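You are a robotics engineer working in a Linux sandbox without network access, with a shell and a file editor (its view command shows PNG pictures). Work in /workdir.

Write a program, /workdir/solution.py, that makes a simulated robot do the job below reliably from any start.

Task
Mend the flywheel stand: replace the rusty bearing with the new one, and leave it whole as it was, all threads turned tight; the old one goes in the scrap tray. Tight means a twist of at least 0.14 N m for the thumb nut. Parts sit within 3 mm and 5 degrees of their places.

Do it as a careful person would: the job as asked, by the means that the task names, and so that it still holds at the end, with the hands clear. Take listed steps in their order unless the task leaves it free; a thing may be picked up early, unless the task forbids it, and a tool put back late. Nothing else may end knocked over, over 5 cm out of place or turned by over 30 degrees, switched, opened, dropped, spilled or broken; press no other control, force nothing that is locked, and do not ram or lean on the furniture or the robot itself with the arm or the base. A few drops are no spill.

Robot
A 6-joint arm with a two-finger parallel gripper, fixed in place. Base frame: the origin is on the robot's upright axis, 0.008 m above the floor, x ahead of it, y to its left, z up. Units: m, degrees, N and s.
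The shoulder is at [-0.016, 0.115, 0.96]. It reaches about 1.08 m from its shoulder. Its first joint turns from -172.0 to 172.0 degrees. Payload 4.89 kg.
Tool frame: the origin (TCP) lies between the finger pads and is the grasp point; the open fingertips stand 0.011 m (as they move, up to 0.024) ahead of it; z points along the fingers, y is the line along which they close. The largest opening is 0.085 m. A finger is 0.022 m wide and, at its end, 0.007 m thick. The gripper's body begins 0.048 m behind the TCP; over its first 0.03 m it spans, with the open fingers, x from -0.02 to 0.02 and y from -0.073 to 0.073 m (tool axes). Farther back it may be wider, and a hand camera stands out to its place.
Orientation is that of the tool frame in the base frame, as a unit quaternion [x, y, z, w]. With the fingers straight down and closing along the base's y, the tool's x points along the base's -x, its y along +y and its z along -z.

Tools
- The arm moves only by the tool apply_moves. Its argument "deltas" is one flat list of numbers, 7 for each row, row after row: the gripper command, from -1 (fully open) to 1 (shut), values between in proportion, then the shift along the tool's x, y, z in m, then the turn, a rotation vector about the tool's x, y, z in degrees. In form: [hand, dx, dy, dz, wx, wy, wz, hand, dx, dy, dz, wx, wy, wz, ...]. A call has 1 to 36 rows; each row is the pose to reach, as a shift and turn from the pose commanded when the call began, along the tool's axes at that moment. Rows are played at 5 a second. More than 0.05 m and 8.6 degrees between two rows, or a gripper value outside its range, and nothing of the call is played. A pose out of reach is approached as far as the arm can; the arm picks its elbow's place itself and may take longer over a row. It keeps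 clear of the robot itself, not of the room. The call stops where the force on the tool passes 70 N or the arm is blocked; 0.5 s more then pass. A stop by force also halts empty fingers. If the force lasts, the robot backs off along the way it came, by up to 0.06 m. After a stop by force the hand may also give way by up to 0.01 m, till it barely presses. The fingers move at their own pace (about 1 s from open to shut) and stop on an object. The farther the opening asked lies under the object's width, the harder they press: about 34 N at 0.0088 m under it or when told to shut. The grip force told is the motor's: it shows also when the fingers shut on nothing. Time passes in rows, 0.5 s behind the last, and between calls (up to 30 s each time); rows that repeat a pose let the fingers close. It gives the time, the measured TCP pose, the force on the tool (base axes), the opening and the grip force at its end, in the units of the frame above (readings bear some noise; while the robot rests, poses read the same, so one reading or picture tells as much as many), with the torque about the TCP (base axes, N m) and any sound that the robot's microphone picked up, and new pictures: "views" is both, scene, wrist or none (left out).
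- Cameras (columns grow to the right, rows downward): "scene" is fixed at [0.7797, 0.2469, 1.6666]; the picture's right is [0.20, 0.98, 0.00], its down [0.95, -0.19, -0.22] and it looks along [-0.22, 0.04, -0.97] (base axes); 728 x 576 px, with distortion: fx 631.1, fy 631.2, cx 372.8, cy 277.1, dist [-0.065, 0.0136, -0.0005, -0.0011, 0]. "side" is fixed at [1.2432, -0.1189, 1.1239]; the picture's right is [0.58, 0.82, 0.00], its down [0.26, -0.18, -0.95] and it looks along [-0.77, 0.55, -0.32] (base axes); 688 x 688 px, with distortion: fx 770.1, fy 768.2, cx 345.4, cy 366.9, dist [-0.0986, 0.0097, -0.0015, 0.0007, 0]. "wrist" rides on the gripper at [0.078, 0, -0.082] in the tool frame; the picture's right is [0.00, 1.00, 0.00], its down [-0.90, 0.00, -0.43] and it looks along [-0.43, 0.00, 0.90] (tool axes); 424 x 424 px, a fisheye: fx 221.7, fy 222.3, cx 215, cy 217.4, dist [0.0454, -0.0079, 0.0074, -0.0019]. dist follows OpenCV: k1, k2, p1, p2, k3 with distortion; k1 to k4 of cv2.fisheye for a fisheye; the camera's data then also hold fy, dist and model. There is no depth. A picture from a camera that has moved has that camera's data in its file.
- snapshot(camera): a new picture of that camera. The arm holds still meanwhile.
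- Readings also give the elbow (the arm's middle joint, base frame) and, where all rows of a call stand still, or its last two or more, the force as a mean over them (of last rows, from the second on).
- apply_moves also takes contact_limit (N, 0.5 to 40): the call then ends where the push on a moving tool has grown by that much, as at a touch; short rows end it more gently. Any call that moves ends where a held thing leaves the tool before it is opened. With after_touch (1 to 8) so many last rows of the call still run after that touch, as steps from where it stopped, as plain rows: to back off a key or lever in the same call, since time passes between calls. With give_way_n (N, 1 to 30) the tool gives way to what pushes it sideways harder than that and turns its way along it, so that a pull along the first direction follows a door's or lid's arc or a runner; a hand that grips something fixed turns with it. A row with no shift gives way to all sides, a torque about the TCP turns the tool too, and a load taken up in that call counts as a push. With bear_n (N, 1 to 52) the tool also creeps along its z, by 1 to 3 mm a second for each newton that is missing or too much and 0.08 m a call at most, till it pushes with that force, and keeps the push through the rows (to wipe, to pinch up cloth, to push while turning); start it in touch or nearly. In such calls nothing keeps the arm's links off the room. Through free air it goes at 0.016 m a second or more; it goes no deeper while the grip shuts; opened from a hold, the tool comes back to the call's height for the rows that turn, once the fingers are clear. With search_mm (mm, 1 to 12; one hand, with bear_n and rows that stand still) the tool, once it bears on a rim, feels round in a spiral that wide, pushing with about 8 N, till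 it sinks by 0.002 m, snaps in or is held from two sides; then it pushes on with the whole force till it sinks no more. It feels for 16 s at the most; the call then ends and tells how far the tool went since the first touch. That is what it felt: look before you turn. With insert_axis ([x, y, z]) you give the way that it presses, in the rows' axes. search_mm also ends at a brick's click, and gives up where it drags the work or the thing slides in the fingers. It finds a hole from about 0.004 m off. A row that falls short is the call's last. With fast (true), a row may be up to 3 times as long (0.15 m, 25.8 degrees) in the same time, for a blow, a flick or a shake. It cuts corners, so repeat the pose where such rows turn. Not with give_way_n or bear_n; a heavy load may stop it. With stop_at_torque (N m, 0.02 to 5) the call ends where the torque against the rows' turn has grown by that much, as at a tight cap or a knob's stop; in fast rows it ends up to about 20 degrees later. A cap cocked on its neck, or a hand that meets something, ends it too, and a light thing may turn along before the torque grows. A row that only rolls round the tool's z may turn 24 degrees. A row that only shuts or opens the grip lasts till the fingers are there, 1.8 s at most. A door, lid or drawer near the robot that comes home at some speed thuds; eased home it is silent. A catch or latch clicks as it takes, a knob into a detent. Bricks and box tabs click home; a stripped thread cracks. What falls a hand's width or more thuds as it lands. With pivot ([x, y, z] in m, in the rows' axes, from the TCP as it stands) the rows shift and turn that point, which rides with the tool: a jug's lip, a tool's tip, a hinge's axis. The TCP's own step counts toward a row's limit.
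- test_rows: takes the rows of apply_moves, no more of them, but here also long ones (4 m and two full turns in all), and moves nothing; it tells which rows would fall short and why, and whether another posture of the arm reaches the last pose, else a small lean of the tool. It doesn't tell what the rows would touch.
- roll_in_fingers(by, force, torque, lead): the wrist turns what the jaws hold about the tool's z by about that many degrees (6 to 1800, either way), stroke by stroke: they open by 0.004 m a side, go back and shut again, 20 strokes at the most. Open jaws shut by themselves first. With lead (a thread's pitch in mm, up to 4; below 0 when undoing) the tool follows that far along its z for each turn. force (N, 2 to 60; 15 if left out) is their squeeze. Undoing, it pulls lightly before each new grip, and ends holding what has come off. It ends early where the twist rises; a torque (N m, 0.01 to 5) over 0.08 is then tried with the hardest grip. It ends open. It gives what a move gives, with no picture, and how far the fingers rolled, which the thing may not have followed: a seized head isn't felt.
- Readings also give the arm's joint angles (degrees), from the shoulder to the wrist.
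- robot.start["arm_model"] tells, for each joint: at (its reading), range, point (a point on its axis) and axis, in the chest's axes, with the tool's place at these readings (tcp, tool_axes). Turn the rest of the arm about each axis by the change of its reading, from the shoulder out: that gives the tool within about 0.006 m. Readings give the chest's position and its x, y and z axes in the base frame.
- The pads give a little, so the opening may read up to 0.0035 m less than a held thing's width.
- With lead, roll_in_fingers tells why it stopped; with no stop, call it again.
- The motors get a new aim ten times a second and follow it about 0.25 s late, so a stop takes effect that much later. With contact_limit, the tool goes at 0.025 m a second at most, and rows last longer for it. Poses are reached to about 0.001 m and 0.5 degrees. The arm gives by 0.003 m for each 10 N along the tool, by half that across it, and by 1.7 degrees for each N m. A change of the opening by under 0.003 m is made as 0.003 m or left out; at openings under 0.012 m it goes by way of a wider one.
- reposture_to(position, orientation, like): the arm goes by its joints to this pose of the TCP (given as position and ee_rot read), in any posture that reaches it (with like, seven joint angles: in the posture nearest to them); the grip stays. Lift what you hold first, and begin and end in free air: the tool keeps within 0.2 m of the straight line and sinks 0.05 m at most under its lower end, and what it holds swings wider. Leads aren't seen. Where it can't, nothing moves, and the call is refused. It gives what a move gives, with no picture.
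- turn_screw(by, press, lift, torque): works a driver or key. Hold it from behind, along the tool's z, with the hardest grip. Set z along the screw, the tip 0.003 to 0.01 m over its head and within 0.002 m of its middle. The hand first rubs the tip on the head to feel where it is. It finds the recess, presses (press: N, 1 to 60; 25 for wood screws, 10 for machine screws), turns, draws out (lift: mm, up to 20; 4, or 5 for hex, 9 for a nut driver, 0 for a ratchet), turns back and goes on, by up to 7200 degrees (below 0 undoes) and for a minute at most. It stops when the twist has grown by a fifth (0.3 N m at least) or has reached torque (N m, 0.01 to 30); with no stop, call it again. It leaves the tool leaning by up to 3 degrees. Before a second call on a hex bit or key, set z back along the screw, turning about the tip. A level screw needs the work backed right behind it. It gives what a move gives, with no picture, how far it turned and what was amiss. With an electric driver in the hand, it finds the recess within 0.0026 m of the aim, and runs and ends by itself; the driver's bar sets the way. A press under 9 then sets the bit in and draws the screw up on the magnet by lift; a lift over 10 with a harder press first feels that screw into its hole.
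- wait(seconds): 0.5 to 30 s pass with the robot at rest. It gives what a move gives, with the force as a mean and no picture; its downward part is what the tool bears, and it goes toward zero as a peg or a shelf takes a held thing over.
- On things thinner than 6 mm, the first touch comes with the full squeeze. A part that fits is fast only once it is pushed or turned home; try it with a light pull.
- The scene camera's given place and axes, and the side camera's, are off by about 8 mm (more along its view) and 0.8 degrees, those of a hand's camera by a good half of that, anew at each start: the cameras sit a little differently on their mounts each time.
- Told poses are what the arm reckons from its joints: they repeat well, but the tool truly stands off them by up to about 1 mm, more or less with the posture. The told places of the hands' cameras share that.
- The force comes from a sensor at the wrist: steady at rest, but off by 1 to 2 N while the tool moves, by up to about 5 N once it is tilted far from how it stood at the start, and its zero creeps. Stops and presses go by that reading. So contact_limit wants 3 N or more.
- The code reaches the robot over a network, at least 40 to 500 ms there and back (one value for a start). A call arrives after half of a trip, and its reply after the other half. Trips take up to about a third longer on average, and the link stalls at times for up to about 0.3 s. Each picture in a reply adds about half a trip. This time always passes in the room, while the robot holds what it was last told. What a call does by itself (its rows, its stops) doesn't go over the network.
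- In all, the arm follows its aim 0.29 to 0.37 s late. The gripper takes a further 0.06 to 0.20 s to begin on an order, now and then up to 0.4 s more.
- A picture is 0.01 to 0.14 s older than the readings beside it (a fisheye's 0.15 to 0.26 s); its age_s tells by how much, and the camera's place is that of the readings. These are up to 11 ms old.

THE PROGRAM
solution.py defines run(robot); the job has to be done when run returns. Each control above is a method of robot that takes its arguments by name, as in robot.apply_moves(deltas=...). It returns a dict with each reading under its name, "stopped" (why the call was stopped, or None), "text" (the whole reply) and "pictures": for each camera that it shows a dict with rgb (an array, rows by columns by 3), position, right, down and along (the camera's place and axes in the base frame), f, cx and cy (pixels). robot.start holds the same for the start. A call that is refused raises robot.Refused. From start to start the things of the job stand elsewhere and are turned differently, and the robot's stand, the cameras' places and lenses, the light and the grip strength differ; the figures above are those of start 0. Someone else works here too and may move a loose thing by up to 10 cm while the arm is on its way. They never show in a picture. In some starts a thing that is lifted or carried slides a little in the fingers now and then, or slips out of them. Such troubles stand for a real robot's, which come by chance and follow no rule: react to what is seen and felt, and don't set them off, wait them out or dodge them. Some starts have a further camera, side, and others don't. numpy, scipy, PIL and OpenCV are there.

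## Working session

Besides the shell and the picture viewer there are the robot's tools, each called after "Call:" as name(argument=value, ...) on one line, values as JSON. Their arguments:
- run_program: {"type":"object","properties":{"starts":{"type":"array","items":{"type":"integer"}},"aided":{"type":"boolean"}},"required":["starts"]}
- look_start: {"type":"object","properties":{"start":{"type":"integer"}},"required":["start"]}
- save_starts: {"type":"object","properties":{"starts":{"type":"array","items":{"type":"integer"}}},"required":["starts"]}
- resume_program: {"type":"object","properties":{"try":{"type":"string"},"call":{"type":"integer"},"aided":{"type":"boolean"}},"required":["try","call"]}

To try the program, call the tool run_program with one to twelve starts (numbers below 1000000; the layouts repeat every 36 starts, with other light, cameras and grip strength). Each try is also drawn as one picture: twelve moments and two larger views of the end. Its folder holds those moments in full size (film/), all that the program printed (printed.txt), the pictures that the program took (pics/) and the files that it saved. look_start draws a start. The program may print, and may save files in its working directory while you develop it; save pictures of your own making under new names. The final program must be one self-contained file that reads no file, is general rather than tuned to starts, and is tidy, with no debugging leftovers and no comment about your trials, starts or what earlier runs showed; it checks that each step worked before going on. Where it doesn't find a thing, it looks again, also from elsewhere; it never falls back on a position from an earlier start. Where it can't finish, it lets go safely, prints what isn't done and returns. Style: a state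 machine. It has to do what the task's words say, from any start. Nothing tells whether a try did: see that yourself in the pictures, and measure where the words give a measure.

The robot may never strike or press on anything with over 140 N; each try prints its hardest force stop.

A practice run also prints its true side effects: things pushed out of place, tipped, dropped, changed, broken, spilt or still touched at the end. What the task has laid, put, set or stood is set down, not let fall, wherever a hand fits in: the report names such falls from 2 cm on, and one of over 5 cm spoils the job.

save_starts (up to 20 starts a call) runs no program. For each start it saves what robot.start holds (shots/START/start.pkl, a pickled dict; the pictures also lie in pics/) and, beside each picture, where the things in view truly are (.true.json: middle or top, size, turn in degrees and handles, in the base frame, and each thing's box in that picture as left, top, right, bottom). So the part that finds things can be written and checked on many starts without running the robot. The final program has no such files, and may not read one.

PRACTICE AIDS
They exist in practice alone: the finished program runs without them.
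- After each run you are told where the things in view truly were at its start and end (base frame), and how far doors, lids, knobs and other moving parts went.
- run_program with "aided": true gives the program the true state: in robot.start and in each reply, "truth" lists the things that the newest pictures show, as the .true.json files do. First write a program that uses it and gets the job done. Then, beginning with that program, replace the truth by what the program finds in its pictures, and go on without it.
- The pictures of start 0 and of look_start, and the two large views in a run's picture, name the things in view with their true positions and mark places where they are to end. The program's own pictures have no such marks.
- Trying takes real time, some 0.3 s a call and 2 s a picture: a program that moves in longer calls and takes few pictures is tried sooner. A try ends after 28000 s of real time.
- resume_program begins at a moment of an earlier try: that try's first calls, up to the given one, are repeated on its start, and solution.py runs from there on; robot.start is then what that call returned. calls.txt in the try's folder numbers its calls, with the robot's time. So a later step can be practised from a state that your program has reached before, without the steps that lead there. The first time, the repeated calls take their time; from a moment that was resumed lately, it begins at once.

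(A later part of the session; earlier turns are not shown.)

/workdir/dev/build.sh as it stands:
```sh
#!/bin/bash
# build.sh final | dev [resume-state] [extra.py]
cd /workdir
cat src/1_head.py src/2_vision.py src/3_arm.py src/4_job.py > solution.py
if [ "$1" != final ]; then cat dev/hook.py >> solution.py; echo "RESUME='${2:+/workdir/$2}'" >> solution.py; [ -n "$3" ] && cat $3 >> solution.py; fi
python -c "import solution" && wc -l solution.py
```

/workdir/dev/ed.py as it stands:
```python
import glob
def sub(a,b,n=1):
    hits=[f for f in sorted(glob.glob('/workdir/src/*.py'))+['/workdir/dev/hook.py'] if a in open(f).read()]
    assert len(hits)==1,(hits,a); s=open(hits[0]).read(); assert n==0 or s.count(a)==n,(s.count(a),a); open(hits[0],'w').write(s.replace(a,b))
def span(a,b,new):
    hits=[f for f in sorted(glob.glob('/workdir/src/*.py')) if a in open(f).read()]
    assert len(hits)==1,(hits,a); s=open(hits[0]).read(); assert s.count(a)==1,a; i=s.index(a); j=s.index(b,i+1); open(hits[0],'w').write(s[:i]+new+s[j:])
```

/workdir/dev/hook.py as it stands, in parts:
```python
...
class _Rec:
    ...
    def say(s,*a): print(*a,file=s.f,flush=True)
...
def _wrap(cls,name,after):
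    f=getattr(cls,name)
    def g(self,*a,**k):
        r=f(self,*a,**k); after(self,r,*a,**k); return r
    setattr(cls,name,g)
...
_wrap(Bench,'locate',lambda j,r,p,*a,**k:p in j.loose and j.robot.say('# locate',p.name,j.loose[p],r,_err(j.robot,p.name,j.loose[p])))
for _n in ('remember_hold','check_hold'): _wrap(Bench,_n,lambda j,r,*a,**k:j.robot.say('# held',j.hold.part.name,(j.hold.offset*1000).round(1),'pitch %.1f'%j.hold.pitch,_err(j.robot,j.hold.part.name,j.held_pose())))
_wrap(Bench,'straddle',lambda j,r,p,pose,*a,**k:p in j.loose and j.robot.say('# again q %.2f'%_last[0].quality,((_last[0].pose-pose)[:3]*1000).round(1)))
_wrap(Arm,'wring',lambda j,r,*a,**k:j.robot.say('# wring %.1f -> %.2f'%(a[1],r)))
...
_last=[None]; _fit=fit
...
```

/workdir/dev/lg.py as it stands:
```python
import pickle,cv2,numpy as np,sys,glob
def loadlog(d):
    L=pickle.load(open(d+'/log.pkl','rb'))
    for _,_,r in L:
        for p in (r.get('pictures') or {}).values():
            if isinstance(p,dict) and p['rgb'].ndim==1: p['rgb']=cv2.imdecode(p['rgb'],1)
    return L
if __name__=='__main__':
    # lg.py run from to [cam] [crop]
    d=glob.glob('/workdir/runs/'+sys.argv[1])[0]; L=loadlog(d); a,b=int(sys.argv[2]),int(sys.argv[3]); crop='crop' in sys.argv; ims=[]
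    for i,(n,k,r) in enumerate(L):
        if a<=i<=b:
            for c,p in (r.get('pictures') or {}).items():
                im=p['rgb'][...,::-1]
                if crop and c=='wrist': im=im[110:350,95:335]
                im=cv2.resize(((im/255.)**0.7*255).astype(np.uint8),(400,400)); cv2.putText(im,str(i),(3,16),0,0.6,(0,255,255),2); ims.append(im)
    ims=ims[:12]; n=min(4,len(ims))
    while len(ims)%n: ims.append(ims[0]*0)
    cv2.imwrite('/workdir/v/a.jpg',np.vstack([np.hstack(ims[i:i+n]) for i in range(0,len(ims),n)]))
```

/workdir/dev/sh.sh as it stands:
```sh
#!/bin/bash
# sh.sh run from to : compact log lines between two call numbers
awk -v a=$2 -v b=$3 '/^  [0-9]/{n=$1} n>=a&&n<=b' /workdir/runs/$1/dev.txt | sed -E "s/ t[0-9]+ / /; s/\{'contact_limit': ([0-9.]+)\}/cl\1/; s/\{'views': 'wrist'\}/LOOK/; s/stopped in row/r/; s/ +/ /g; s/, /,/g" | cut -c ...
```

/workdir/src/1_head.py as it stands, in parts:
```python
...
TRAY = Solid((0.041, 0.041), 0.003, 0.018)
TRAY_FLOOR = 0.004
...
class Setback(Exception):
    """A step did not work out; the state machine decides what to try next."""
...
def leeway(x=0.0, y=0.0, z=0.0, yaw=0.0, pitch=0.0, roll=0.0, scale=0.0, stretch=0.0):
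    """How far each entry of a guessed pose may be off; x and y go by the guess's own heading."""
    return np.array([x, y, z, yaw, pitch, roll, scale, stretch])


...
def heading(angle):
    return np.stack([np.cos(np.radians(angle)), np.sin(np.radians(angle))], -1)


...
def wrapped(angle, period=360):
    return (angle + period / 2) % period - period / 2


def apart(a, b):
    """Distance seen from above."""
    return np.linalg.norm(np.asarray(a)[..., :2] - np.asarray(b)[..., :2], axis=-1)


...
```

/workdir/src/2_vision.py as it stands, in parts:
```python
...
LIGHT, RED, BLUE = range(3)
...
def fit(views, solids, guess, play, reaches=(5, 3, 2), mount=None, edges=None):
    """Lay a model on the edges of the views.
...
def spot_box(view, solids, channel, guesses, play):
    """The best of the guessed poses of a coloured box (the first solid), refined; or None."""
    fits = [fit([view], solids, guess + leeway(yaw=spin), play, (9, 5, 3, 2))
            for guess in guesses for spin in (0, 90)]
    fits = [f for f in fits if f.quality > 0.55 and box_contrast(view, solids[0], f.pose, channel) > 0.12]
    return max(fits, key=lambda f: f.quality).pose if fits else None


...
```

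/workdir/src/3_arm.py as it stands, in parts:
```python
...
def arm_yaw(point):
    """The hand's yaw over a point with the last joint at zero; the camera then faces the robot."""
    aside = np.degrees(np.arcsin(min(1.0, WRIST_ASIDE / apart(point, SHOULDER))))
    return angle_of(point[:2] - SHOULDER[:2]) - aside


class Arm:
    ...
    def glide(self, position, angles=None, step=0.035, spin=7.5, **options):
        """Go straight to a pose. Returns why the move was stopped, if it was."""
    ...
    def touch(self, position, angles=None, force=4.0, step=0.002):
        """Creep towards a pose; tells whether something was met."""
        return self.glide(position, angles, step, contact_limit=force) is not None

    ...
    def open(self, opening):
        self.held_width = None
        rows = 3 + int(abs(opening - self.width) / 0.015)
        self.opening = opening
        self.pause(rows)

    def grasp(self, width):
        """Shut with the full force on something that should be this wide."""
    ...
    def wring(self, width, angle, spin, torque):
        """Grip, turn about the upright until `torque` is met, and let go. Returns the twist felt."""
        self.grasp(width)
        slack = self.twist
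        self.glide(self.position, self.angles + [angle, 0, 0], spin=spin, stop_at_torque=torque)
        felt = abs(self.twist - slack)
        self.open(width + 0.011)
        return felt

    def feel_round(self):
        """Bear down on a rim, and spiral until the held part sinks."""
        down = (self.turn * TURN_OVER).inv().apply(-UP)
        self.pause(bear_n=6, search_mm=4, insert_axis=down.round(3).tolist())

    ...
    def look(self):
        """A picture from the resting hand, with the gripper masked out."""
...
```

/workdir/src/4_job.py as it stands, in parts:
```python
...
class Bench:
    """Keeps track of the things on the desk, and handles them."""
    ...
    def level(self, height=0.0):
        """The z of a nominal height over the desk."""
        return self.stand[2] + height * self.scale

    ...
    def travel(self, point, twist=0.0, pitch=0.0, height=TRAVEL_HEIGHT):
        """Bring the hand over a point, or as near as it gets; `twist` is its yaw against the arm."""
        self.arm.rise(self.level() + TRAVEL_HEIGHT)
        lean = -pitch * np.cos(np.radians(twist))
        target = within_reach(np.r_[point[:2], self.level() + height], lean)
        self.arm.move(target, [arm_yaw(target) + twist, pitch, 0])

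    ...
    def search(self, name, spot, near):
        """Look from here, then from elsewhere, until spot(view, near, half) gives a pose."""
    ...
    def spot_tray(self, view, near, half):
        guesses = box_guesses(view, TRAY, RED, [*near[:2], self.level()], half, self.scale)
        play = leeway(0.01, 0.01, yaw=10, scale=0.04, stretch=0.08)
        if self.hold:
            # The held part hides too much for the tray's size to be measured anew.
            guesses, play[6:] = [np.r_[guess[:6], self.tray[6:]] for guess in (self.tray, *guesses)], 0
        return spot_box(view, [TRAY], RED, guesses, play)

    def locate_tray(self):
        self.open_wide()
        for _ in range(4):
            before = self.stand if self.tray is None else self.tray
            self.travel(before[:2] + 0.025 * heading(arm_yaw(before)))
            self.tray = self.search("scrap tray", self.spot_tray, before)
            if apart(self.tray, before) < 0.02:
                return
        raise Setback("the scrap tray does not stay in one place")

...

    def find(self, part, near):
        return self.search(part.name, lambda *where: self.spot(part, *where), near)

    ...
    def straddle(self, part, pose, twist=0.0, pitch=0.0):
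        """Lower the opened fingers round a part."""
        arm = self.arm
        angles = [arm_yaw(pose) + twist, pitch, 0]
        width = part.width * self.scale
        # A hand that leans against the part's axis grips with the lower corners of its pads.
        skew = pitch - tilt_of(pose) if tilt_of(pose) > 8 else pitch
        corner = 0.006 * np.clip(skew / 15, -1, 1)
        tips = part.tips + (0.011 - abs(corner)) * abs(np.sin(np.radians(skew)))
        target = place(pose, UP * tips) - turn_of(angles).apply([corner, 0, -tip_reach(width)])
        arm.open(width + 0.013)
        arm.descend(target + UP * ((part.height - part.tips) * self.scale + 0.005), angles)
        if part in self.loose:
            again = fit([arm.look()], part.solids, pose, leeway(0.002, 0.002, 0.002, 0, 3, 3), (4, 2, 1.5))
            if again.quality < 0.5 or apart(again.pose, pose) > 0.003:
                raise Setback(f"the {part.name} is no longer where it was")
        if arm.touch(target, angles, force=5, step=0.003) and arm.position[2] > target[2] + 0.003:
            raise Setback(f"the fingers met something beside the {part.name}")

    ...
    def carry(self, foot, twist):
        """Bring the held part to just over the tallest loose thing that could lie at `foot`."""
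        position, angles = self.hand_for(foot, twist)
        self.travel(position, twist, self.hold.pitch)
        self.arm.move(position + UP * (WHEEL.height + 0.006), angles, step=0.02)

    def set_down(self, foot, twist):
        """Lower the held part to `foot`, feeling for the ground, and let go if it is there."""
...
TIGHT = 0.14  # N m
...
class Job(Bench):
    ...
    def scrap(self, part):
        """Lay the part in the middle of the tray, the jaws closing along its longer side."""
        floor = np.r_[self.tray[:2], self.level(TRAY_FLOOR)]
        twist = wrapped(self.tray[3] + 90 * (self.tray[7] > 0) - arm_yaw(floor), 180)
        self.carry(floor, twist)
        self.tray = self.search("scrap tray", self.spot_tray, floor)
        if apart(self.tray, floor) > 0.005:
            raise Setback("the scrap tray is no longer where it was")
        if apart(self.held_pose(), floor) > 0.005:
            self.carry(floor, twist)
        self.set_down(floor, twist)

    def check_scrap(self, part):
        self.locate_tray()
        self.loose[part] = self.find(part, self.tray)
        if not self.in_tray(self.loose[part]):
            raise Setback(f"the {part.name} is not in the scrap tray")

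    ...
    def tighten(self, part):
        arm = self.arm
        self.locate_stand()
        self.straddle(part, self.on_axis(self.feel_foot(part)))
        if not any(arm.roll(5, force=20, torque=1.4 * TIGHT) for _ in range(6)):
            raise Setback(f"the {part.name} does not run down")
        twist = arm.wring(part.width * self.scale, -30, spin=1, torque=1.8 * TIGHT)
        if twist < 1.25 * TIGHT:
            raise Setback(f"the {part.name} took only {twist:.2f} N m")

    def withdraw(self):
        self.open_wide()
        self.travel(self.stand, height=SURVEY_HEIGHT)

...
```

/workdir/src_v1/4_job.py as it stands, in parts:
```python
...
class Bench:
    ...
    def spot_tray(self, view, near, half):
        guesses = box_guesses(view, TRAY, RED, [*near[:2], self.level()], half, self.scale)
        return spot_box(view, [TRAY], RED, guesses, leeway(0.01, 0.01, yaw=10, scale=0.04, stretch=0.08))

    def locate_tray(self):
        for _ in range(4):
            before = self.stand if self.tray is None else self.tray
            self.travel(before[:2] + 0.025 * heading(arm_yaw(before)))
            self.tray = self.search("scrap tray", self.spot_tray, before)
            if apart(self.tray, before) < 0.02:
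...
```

Call:
run_program(starts=[2,4,5,6,7,10], aided=true)

```text
start 2: the program ran to its end; ended at 748 s after 257 calls; force stops 0; side effects: none; picture: runs/016_start2/film.png
truly, at the start (base frame, m): flywheel stand base middle [0.391, 0.703, 0.807], turned -9.0 degrees; new bearing middle [0.54, 0.683, 0.771], turned -54.0 degrees; brass flywheel middle [0.391, 0.703, 0.816], turned -9.0 degrees; thumb nut middle [0.391, 0.703, 0.841], turned -9.0 degrees; scrap top [0.218, 0.754, 0.77], turned -4.0 degrees
truly, at the end (base frame, m): 
truly, parts that move: pencil sharpener crank turns from 0 (shut) to 360 (open) degrees: 0 at the start, 0 to 0 on the way, 0 at the end; stapler arm turns from 0 (shut) to 9 (open) degrees: -0 at the start, -0 to -0 on the way, -0 at the end; pencil clamp slides from 0 (shut) to 20 (open) mm: 20 at the start, 20 to 20 on the way, 20 at the end; battery test button slides from 0 (shut) to 2 (open) mm: -0 at the start, -0 to -0 on the way, -0 at the end; calculator zero key slides from 0 (shut) to 2 (open) mm: -0 at the start, -0 to -0 on the way, -0 at the end; calculator one key slides from 0 (shut) to 2 (open) mm: -0 at the start, -0 to -0 on the way, -0 at the end
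Done: the new bearing is in, the nut is tight, the old bearing lies in the tray.

start 4: the program ran to its end; ended at 839 s after 267 calls; force stops 0; side effects: none; picture: runs/016_start4/film.png
truly, at the start (base frame, m): flywheel stand base middle [0.895, -0.177, 0.796], turned -58.0 degrees; new bearing middle [0.795, -0.253, 0.762], turned -164.0 degrees; brass flywheel middle [0.895, -0.177, 0.806], turned -58.0 degrees; thumb nut middle [0.895, -0.177, 0.831], turned -80.0 degrees; scrap top [0.808, 0.014, 0.761], turned -89.0 degrees
truly, at the end (base frame, m): flywheel stand base middle [0.895, -0.177, 0.796], turned -58.0 degrees; new bearing middle [0.895, -0.177, 0.792], turned -156.0 degrees; brass flywheel middle [0.895, -0.177, 0.806], turned -59.0 degrees; thumb nut middle [0.895, -0.177, 0.83], turned -115.0 degrees; rusty bearing middle [0.809, 0.009, 0.766], turned -126.0 degrees; scrap top [0.808, 0.014, 0.761], turned -89.0 degrees; expired gym card middle [1.043, -0.165, 0.804], turned 8.0 degrees; pencil sharpener crank middle [1.036, -0.084, 0.828], turned to 0.0 degrees (shut 0.0, open 360.0); expired bus card middle [1.048, -0.201, 0.804], turned 8.0 degrees; expired library card middle [1.053, -0.233, 0.804], turned 8.0 degrees; pencil clamp middle [1.092, -0.085, 0.865], slid to 0.02 (shut 0.0, open 0.02); card rack middle [1.048, -0.199, 0.772], turned -82.0 degrees; stapler arm middle [0.943, 0.048, 0.796], turned to -0.0 degrees (shut 0.0, open 9.0); scrap tray middle [0.808, 0.014, 0.767], turned -89.0 degrees; pencil middle [1.162, -0.166, 0.841], turned -82.0 degrees; pencil middle [1.162, -0.133, 0.841], turned -82.0 degrees
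truly, parts that move: pencil sharpener crank turns from 0 (shut) to 360 (open) degrees: 0 at the start, 0 to 0 on the way, 0 at the end; pencil clamp slides from 0 (shut) to 20 (open) mm: 20 at the start, 20 to 20 on the way, 20 at the end; stapler arm turns from 0 (shut) to 9 (open) degrees: -0 at the start, -0 to -0 on the way, -0 at the end; filament printer switch turns from -11 (shut) to 11 (open) degrees: -11 at the start, -11 to -11 on the way, -11 at the end; battery test button slides from 0 (shut) to 2 (open) mm: -0 at the start, -0 to -0 on the way, -0 at the end; filament printer start button slides from 0 (shut) to 2 (open) mm: -0 at the start, -0 to -0 on the way, -0 at the end; calculator zero key slides from 0 (shut) to 2 (open) mm: -0 at the start, -0 to -0 on the way, -0 at the end; calculator one key slides from 0 (shut) to 2 (open) mm: -0 at the start, -0 to -0 on the way, -0 at the end
scrap the old bearing: the scrap tray is no longer where it was
Done: the new bearing is in, the nut is tight, the old bearing lies in the tray.

start 5: the program ran to its end; ended at 423 s after 140 calls; force stops 0; side effects: none; picture: runs/016_start5/film.png
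truly, at the start (base frame, m): flywheel stand base middle [0.546, 0.634, 0.806], turned -27.0 degrees; new bearing middle [0.716, 0.601, 0.771], turned -120.0 degrees; brass flywheel middle [0.546, 0.634, 0.816], turned -27.0 degrees; thumb nut middle [0.546, 0.634, 0.843], turned 23.0 degrees; scrap top [0.407, 0.704, 0.77], turned -62.0 degrees; scrap tray middle [0.407, 0.704, 0.775], turned -62.0 degrees
truly, at the end (base frame, m): 
truly, parts that move: pencil sharpener crank turns from 0 (shut) to 360 (open) degrees: 0 at the start, 0 to 0 on the way, 0 at the end; stapler arm turns from 0 (shut) to 9 (open) degrees: -0 at the start, -0 to -0 on the way, -0 at the end; pencil clamp slides from 0 (shut) to 20 (open) mm: 20 at the start, 20 to 20 on the way, 20 at the end; calculator zero key slides from 0 (shut) to 2 (open) mm: -0 at the start, -0 to -0 on the way, -0 at the end; calculator one key slides from 0 (shut) to 2 (open) mm: -0 at the start, -0 to -0 on the way, -0 at the end
scrap the old bearing: the scrap tray is no longer where it was
scrap the old bearing: the scrap tray is no longer where it was
scrap the old bearing: the scrap tray is no longer where it was
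scrap the old bearing: the scrap tray is no longer where it was
scrap the old bearing: the scrap tray is no longer where it was
scrap the old bearing: the scrap tray is no longer where it was
Not done:
- pull the old bearing
- scrap the old bearing
- check the scrap
- fetch the new bearing
- put on the bearing
- press the bearing home
- fetch the flywheel
- put on the flywheel
- check the flywheel
- align the flywheel
- fetch the nut
- put on the nut
- tighten the nut
- check the nut
- check the scrap again

start 6: the program ran to its end; ended at 936 s after 328 calls; force stops 0; side effects: none; picture: runs/016_start6/film.png
truly, at the start (base frame, m): flywheel stand base middle [0.351, 0.728, 0.808], turned -9.0 degrees; new bearing middle [0.541, 0.667, 0.774], turned -46.0 degrees; brass flywheel middle [0.351, 0.728, 0.817], turned -9.0 degrees; thumb nut middle [0.351, 0.728, 0.842], turned 162.0 degrees; scrap top [0.176, 0.733, 0.773], turned 27.0 degrees
truly, at the end (base frame, m): 
truly, parts that move: pencil sharpener crank turns from 0 (shut) to 360 (open) degrees: 0 at the start, 0 to 0 on the way, 0 at the end; pencil clamp slides from 0 (shut) to 20 (open) mm: 20 at the start, 20 to 20 on the way, 20 at the end; stapler arm turns from 0 (shut) to 9 (open) degrees: -0 at the start, -0 to -0 on the way, -0 at the end; battery test button slides from 0 (shut) to 2 (open) mm: -0 at the start, -0 to -0 on the way, -0 at the end; calculator zero key slides from 0 (shut) to 2 (open) mm: -0 at the start, -0 to -0 on the way, -0 at the end; calculator one key slides from 0 (shut) to 2 (open) mm: -0 at the start, -0 to -0 on the way, -0 at the end; calculator point key slides from 0 (shut) to 2 (open) mm: -0 at the start, -0 to -0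 on the way, -0 at the end
tighten the nut: the thumb nut took only 0.13 N m
tighten the nut: the thumb nut took only 0.00 N m
tighten the nut: the thumb nut took only 0.04 N m
tighten the nut: the thumb nut took only 0.05 N m
Done: the new bearing is in, the nut is tight, the old bearing lies in the tray.

start 7: the program ran to its end; ended at 829 s after 277 calls; force stops 0; side effects: none; picture: runs/016_start7/film.png
truly, at the start (base frame, m): flywheel stand base middle [0.221, 0.813, 0.803], turned 7.0 degrees; new bearing middle [0.412, 0.791, 0.768], turned 88.0 degrees; brass flywheel middle [0.221, 0.813, 0.813], turned 7.0 degrees; thumb nut middle [0.221, 0.813, 0.838], turned 7.0 degrees; scrap top [0.068, 0.821, 0.767], turned -28.0 degrees
truly, at the end (base frame, m): flywheel stand base middle [0.221, 0.813, 0.803], turned 6.0 degrees; new bearing middle [0.221, 0.813, 0.799], turned 90.0 degrees; brass flywheel middle [0.221, 0.813, 0.813], turned 6.0 degrees; thumb nut middle [0.221, 0.813, 0.838], turned -63.0 degrees; rusty bearing middle [0.067, 0.822, 0.772], turned 89.0 degrees; scrap top [0.068, 0.821, 0.767], turned -28.0 degrees; scrap tray middle [0.068, 0.821, 0.772], turned -28.0 degrees; stapler arm middle [0.13, 0.999, 0.801], turned to -0.0 degrees (shut 0.0, open 9.0); stapler middle [0.129, 0.997, 0.778], turned 73.0 degrees; pencil sharpener crank middle [0.27, 1.079, 0.833], turned to 0.0 degrees (shut 0.0, open 360.0); expired gym card middle [0.353, 1.078, 0.813], turned 93.0 degrees; filament spool middle [0.042, 1.034, 0.784], turned 43.0 degrees; expired bus card middle [0.384, 1.079, 0.813], turned 93.0 degrees; plywood offcut middle [0.17, 1.099, 0.766], turned 78.0 degrees; card rack middle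 [0.386, 1.079, 0.779], turned 3.0 degrees; expired library card middle [0.422, 1.081, 0.813], turned 93.0 degrees
truly, parts that move: stapler arm turns from 0 (shut) to 9 (open) degrees: -0 at the start, -0 to -0 on the way, -0 at the end; pens drawer slides from 0 (shut) to 404 (open) mm: 65.7 at the start, 65.7 to 65.7 on the way, 65.7 at the end; pencil sharpener crank turns from 0 (shut) to 360 (open) degrees: 0 at the start, 0 to 0 on the way, 0 at the end; filament printer switch turns from -11 (shut) to 11 (open) degrees: -11 at the start, -11 to -11 on the way, -11 at the end; filament printer start button slides from 0 (shut) to 2 (open) mm: -0 at the start, -0 to -0 on the way, -0 at the end; print head slides from -100 (shut) to 100 (open) mm: 85 at the start, 85 to 85 on the way, 85 at the end; pencil clamp slides from 0 (shut) to 20 (open) mm: 20 at the start, 20 to 20 on the way, 20 at the end; battery test button slides from 0 (shut) to 2 (open) mm: -0 at the start, -0 to -0 on the way, -0 at the end
tighten the nut: the thumb nut took only 0.03 N m
Done: the new bearing is in, the nut is tight, the old bearing lies in the tray.

start 10: the program ran to its end; ended at 735 s after 258 calls; force stops 0; side effects: none; picture: runs/016_start10/film.png
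truly, at the start (base frame, m): flywheel stand base middle [0.624, 0.405, 0.794], turned -63.0 degrees; new bearing middle [0.791, 0.439, 0.76], turned -33.0 degrees; brass flywheel middle [0.624, 0.405, 0.803], turned -63.0 degrees; thumb nut middle [0.624, 0.405, 0.829], turned 133.0 degrees; scrap top [0.552, 0.524, 0.76], turned -28.0 degrees; scrap tray middle [0.552, 0.524, 0.765], turned -28.0 degrees
truly, at the end (base frame, m): 
truly, parts that move: pencil sharpener crank turns from 0 (shut) to 360 (open) degrees: 0 at the start, 0 to 0 on the way, 0 at the end; pencil clamp slides from 0 (shut) to 20 (open) mm: 20 at the start, 20 to 20 on the way, 20 at the end; stapler arm turns from 0 (shut) to 9 (open) degrees: -0 at the start, -0 to -0 on the way, -0 at the end
Done: the new bearing is in, the nut is tight, the old bearing lies in the tray.
```

```bash
cd /workdir && grep -hE '^# tray' runs/016_start5/dev.txt | cut -c1-175 | sed -E 's/ +/ /g'; grep -hE '^# (again|wring)' runs/016_*/dev.txt | tr '\n' ' '; echo; for s in 6 7; do n=$(grep -m1 '== tighten' runs/016_start$s/dev.txt | awk '{print $6}'); dev/sh.sh 016_start$s $n 400 260| grep -E 'roll|torque|feel|wring' | sed -E "s/\{'by'[^}]*\}//"; done
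```

```text
# tray [ 0.4066 0.7041 0.7651 28.4403 0. 0. 0.9699 0.0723] [0.079 0.068] {'name': 'scrap', 'top': [0.407, 0.704, 0.77], 'size': [0.07, 0.079], 'yaw': -62.0}
# tray [ 0.4064 0.7038 0.7651 28.8152 0. 0. 0.9682 0.0704] [0.079 0.068] {'name': 'scrap', 'top': [0.407, 0.704, 0.77], 'size': [0.07, 0.079], 'yaw': -62.0}
# tray [ 0.4058 0.7045 0.7651 28.5404 0. 0. 0.9542 0.0686] [0.078 0.067] {'name': 'scrap', 'top': [0.407, 0.704, 0.77], 'size': [0.07, 0.079], 'yaw': -62.0}
# tray [ 0.4097 0.7111 0.7651 118.4177 0. 0. 0.9542 0.0686] [0.078 0.067] {'name': 'scrap', 'top': [0.407, 0.704, 0.77], 'size': [0.07, 0.079], 'yaw': -62
# tray [ 0.4065 0.7045 0.7651 208.0803 0. 0. 0.9542 0.0686] [0.078 0.067] {'name': 'scrap', 'top': [0.407, 0.704, 0.77], 'size': [0.07, 0.079], 'yaw': -62
# tray [ 0.3991 0.7055 0.7651 117.9946 0. 0. 0.9542 0.0686] [0.078 0.067] {'name': 'scrap', 'top': [0.407, 0.704, 0.77], 'size': [0.07, 0.079], 'yaw': -62
# tray [ 0.4066 0.7047 0.7651 207.9495 0. 0. 0.9542 0.0686] [0.078 0.067] {'name': 'scrap', 'top': [0.407, 0.704, 0.77], 'size': [0.07, 0.079], 'yaw': -62
# tray [ 0.4096 0.7113 0.7651 298.6332 0. 0. 0.9542 0.0686] [0.078 0.067] {'name': 'scrap', 'top': [0.407, 0.704, 0.77], 'size': [0.07, 0.079], 'yaw': -62
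# tray [ 0.4068 0.7045 0.7651 387.771 0. 0. 0.9542 0.0686] [0.078 0.067] {'name': 'scrap', 'top': [0.407, 0.704, 0.77], 'size': [0.07, 0.079], 'yaw': -62
# again q 0.84 [ 0.3  0.2 -0.2] # again q 0.81 [-0.2  0.3  0.2] # again q 0.92 [-0.1  0.2 -0.1] # wring -30.0 -> 0.20 # again q 0.89 [-0.1  0.3  0. ] # again q 0.73 [-0.5 -0.5  1.1] # again q 0.94 [-0.4 -0.2  0.5] # wring -30.0 -> 0.29 # again q 0.94 [0.2 0.2 0. ] # again q 0.79 [0.1 0.2 0.2] # again q 1.00 [-0.2  0.1  0.6] # wring -30.0 -> 0.22 # again q 0.95 [ 0.3  0.2 -0.1] # again q 0.69 [-0.4  0.   0.6] # again q 1.00 [-0.3  0.   1. ] # wring -30.0 -> 0.13 # wring -30.0 -> 0.00 # wring -30.0 -> 0.04 # wring -30.0 -> 0.05 # wring -30.0 -> 0.19 # again q 0.79 [-0.2  0.4  0.4] # again q 0.75 [-0.2  0.4 -0.6] # again q 0.87 [-0.1  0.4  0.3] # wring -30.0 -> 0.03 # wring -30.0 -> 0.22 
# feel 91.3
 236 roll_in_fingers  [351.4 728. 865. ] [-91.3 -0.2 0.6] j6 149.8 F [0.21,0.5,0.35] Tz -0.01 w42.0 0.2 1050.0 
 237 roll_in_fingers  [351.2 727.8 862.5] [59. -0.1 -0.5] j6 -0.5 F [0.23,0.75,-0.06] Tz -0.01 w42.0 0.0 796.0 the twist at the wrist rose to the torque asked for
 239 mv31 {'stop_at_torque': 0.25200000000000006} [351.2 727.9 862.5] [52.3 -0.1 -0.6] j6 6.2 F [0.3,1.2,0.3] Tz -0.1 w28.0 35.5 r 9: the torque grew by the amount asked
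# wring -30.0 -> 0.13
# feel 84.9
 255 roll_in_fingers  [350.9 727. 861. ] [55.8 -0. 0. ] j6 2.5 F [-0.05,0.4,0.36] Tz 0.01 w42.0 0.0 0.0 the twist at the wrist rose to the torque asked for
 257 mv31 {'stop_at_torque': 0.25200000000000006} [350.9 727. 861.1] [53.4 0. 0. ] j6 4.9 F [0.2,0.6,0.1] Tz 0.06 w28.0 36.3 r 4: the torque grew by the amount asked
# wring -30.0 -> 0.00
# feel 85.0
 273 roll_in_fingers  [351. 727.2 860.9] [57.7 0.1 0.1] j6 0.6 F [0.04,0.66,0.18] Tz 0.02 w42.0 0.1 0.0 the twist at the wrist rose to the torque asked for
 275 mv31 {'stop_at_torque': 0.25200000000000006} [351. 727.3 861. ] [54.9 0. 0. ] j6 3.5 F [0.0,0.1,0.0] Tz 0.01 w28.0 36.0 r 4: the torque grew by the amount asked
# wring -30.0 -> 0.04
# feel 85.0
 291 roll_in_fingers  [351.2 727.4 861.2] [56.9 0.1 -0.1] j6 1.4 F [-0.29,0.37,0.25] Tz 0.01 w42.0 0.1 0.0 the twist at the wrist rose to the torque asked for
 293 mv31 {'stop_at_torque': 0.25200000000000006} [351.2 727.4 861.3] [54.1 0.1 -0.1] j6 4.2 F [0.0,0.6,0.0] Tz 0.01 w28.0 35.6 r 5: the torque grew by the amount asked
# wring -30.0 -> 0.05
# feel 85.1
 309 roll_in_fingers  [351.1 727.4 862.1] [56.3 0.1 -0.1] j6 2.0 F [0.25,0.71,0.24] Tz -0.01 w42.0 0.1 0.0 the twist at the wrist rose to the torque asked for
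 311 mv31 {'stop_at_torque': 0.25200000000000006} [351. 727.4 862.1] [52.6 0.2 -0.3] j6 5.9 F [0.0,0.1,0.2] Tz -0.16 w28.0 36.3 r 6: the torque grew by the amount asked
# wring -30.0 -> 0.19
# feel 85.1
# feel 92.2
 238 roll_in_fingers  [221.3 813. 862. ] [-80.3 -0.2 -0.7] j6 149.6 F [0.41,0.74,-0.82] Tz 0.0 w44.4 0.0 1050.0 
 239 roll_in_fingers  [221.1 812.3 859.4] [-81. -0.4 -0.6] j6 150.3 F [0.08,0.73,-0.67] Tz 0.02 w44.1 0.1 900.0 
 240 roll_in_fingers  [221.3 812.7 859.3] [-9.4 0.4 -0.2] j6 78.7 F [0.14,0.37,-0.37] Tz -0.02 w44.4 0.0 128.0 the twist at the wrist rose to the torque asked for
 242 mv31 {'stop_at_torque': 0.25200000000000006} [221.3 812.6 859.3] [-11.1 0.4 -0.2] j6 80.5 F [0.3,0.8,-1.1] Tz 0.02 w29.1 40.6 r 3: the torque grew by the amount asked
# wring -30.0 -> 0.03
# feel 84.9
 258 roll_in_fingers  [221.2 812.7 858.3] [68. -0.1 0.1] j6 1.6 F [0.44,0.61,-0.34] Tz 0.01 w44.4 0.1 1.0 the twist at the wrist rose to the torque asked for
 260 mv31 {'stop_at_torque': 0.25200000000000006} [221.2 812.7 858.3] [66.3 -0.1 0.1] j6 3.1 F [0.8,-0.2,0.1] Tz -0.2 w29.7 40.5 r 4: the torque grew by the amount asked
# wring -30.0 -> 0.22
# feel 85.0
```

```bash
cd /workdir && python dev/lg.py 016_start5 100 140
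```

```text
(no output)
```

View /workdir/v/a.jpg

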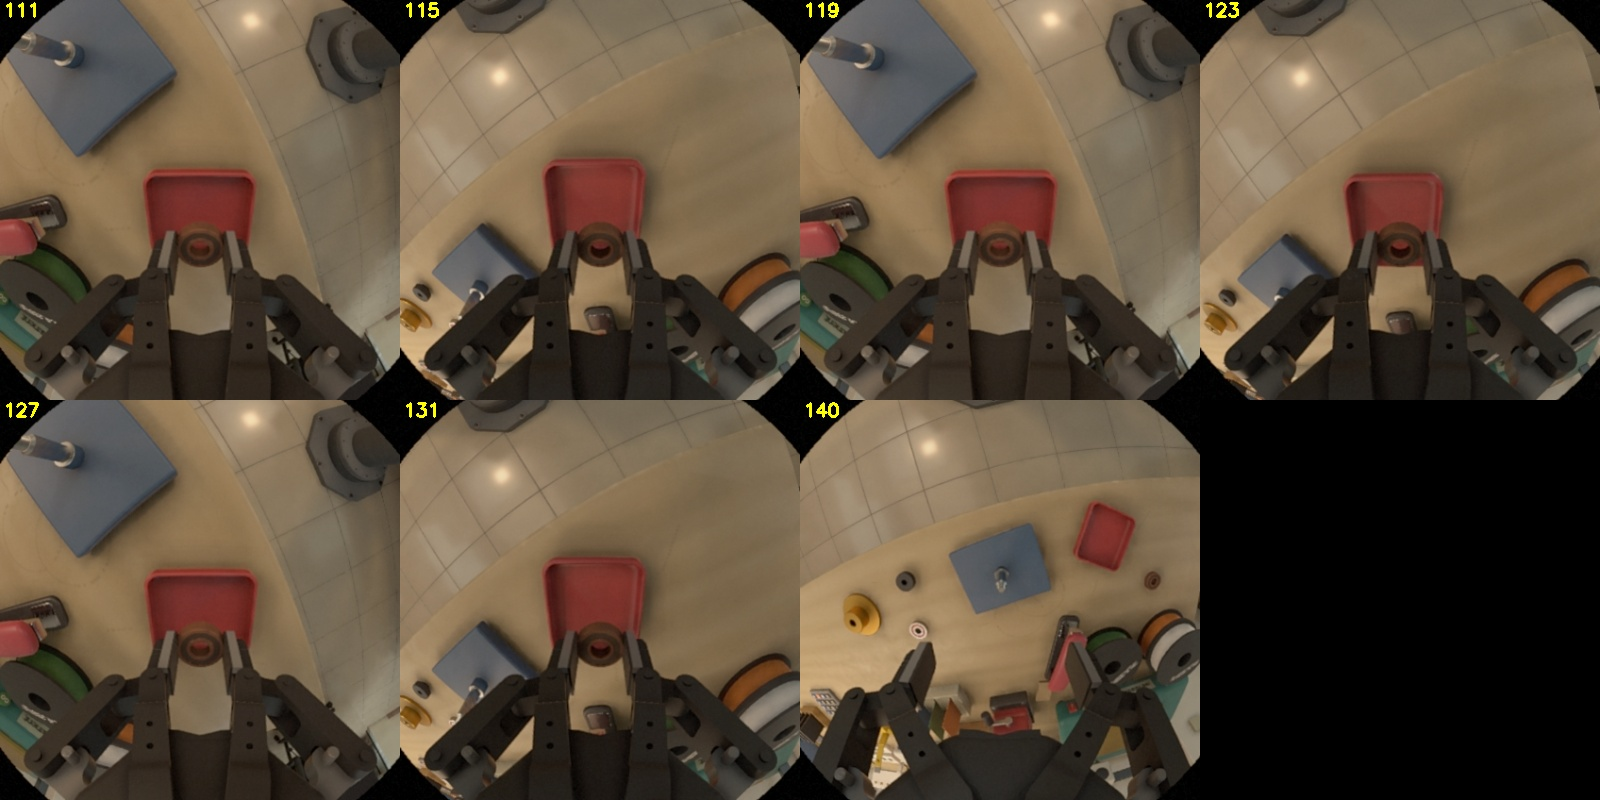

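```bash
cd /workdir && cat > /tmp/e.py <<'E'
import sys; sys.path.insert(0,'/workdir/dev')
from ed import *
span('''        play = leeway(0.01, 0.01, yaw=10, scale=0.04, stretch=0.08)''','''            self.tray = self.search("scrap tray", self.spot_tray, before)''','''        return spot_box(view, [TRAY], RED, guesses, leeway(0.01, 0.01, yaw=10, scale=0.04, stretch=0.08))

    def locate_tray(self):
        for _ in range(4):
            before = self.stand if self.tray is None else self.tray
            self.travel(before[:2] + 0.035 * heading(arm_yaw(before)))
''')
sub('''    def find(self, part, near):''','''    def confirm(self, name, solids, pose):
        """A last look from close by, for loose things may get moved."""
        found = fit([self.look()], solids, pose, leeway(0.002, 0.002, 0.002, 3, 3, 3), (4, 2, 1.5))
        if found.quality < 0.5 or apart(found.pose, pose) > 0.004:
            raise Setback(f"the {name} is no longer where it was")

    def find(self, part, near):''')
span('''            again = fit([arm.look()]''','''        if arm.touch(target, angles''','''            self.confirm(part.name, part.solids, pose)
''')
span('''        floor = np.r_[self.tray[:2], self.level(TRAY_FLOOR)]''','''    def check_scrap''','''        if self.setbacks["scrap the old bearing"] or self.setbacks["put the scrap back"]:
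            self.locate_tray()
        floor = np.r_[self.tray[:2], self.level(TRAY_FLOOR)]
        twist = wrapped(self.tray[3] + 90 * (self.tray[7] > 0) - arm_yaw(floor), 180)
        self.carry(floor, twist)
        self.confirm("scrap tray", [TRAY], self.tray)
        self.set_down(floor, twist)

''')
span('''        """Grip, turn about the upright until''','''    def feel_round''','''        """Grip, turn about the upright, and let go. Tells whether `torque` was met on the way."""
        self.grasp(width)
        stopped = self.glide(self.position, self.angles + [angle, 0, 0], spin=spin, stop_at_torque=torque)
        self.open(width + 0.011)
        return "torque" in (stopped or "")

''')
span('''        twist = arm.wring(''','''    def withdraw''','''        if not arm.wring(part.width * self.scale, -30, spin=1, torque=1.75 * TIGHT):
            raise Setback(f"the {part.name} does not get tight")

''')
sub('''_wrap(Bench,'straddle',lambda j,r,p,pose,*a,**k:p in j.loose and j.robot.say('# again q %.2f'%_last[0].quality,((_last[0].pose-pose)[:3]*1000).round(1)))''',
'''_conf=Bench.confirm
def _c(j,n,sol,pose):
    try: _conf(j,n,sol,pose)
    finally: j.robot.say('# again',n,'q %.2f'%_last[0].quality,((_last[0].pose-pose)[:3]*1000).round(1))
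Bench.confirm=_c
_fs=face_shift
def face_shift(a,b):
    r=_fs(a,b); _last.append(r); return r''')
sub(''''pitch %.1f'%j.hold.pitch,_err''',''''pitch %.1f'%j.hold.pitch,_last[-1] if len(_last)>1 else '',_err''')
E
python /tmp/e.py && dev/build.sh dev; grep -hE '^!! (moved|heard)|search_mm' runs/016_*/dev.txt | cut -c1-250; grep -hE '^# (stand|locate)' runs/016_*/dev.txt | grep -o 'ERR [^]]*' | sed 's/ERR \[//' | awk '{e=sqrt($1*$1+$2*$2); printf "%.1f ",e}'
```

```text
1336 solution.py
  221 t540 mv2 {'bear_n': 6, 'search_mm': 4, 'insert_axis': [0.002, 0.0, 1.0]} [624.  405.2 853.5] [24.7 -0.1 -0. ] j6 -0.1 F [-2.23, 0.3, 5.75] Tz 0.01 w28.1 34.9  stopped in row 2: it sank and bears again, or is held from two sides
0.6 0.8 0.9 0.4 0.5 0.6 0.2 0.8 0.5 0.6 0.3 0.4 0.4 0.4 0.2 0.6 0.3 0.5 0.7 0.6 0.4 0.8 0.5 0.6 0.6 0.6 0.9 0.6 0.6 0.5 0.6 0.5 0.6 0.5 0.5 0.4 0.4 0.5 0.5 0.6 0.5 0.7 0.7 0.6 0.1 0.1 0.2 0.6 0.4 0.8 0.9 0.7 0.4 1.4 0.5 0.4 0.4 1.0 0.7 0.5 0.6 0.2 0.2 0.3 0.2 0.4 0.4 0.1 0.5 0.0 0.2 0.7 0.2 0.3 0.1 0.6 0.3 0.4 0.2 0.4 
```

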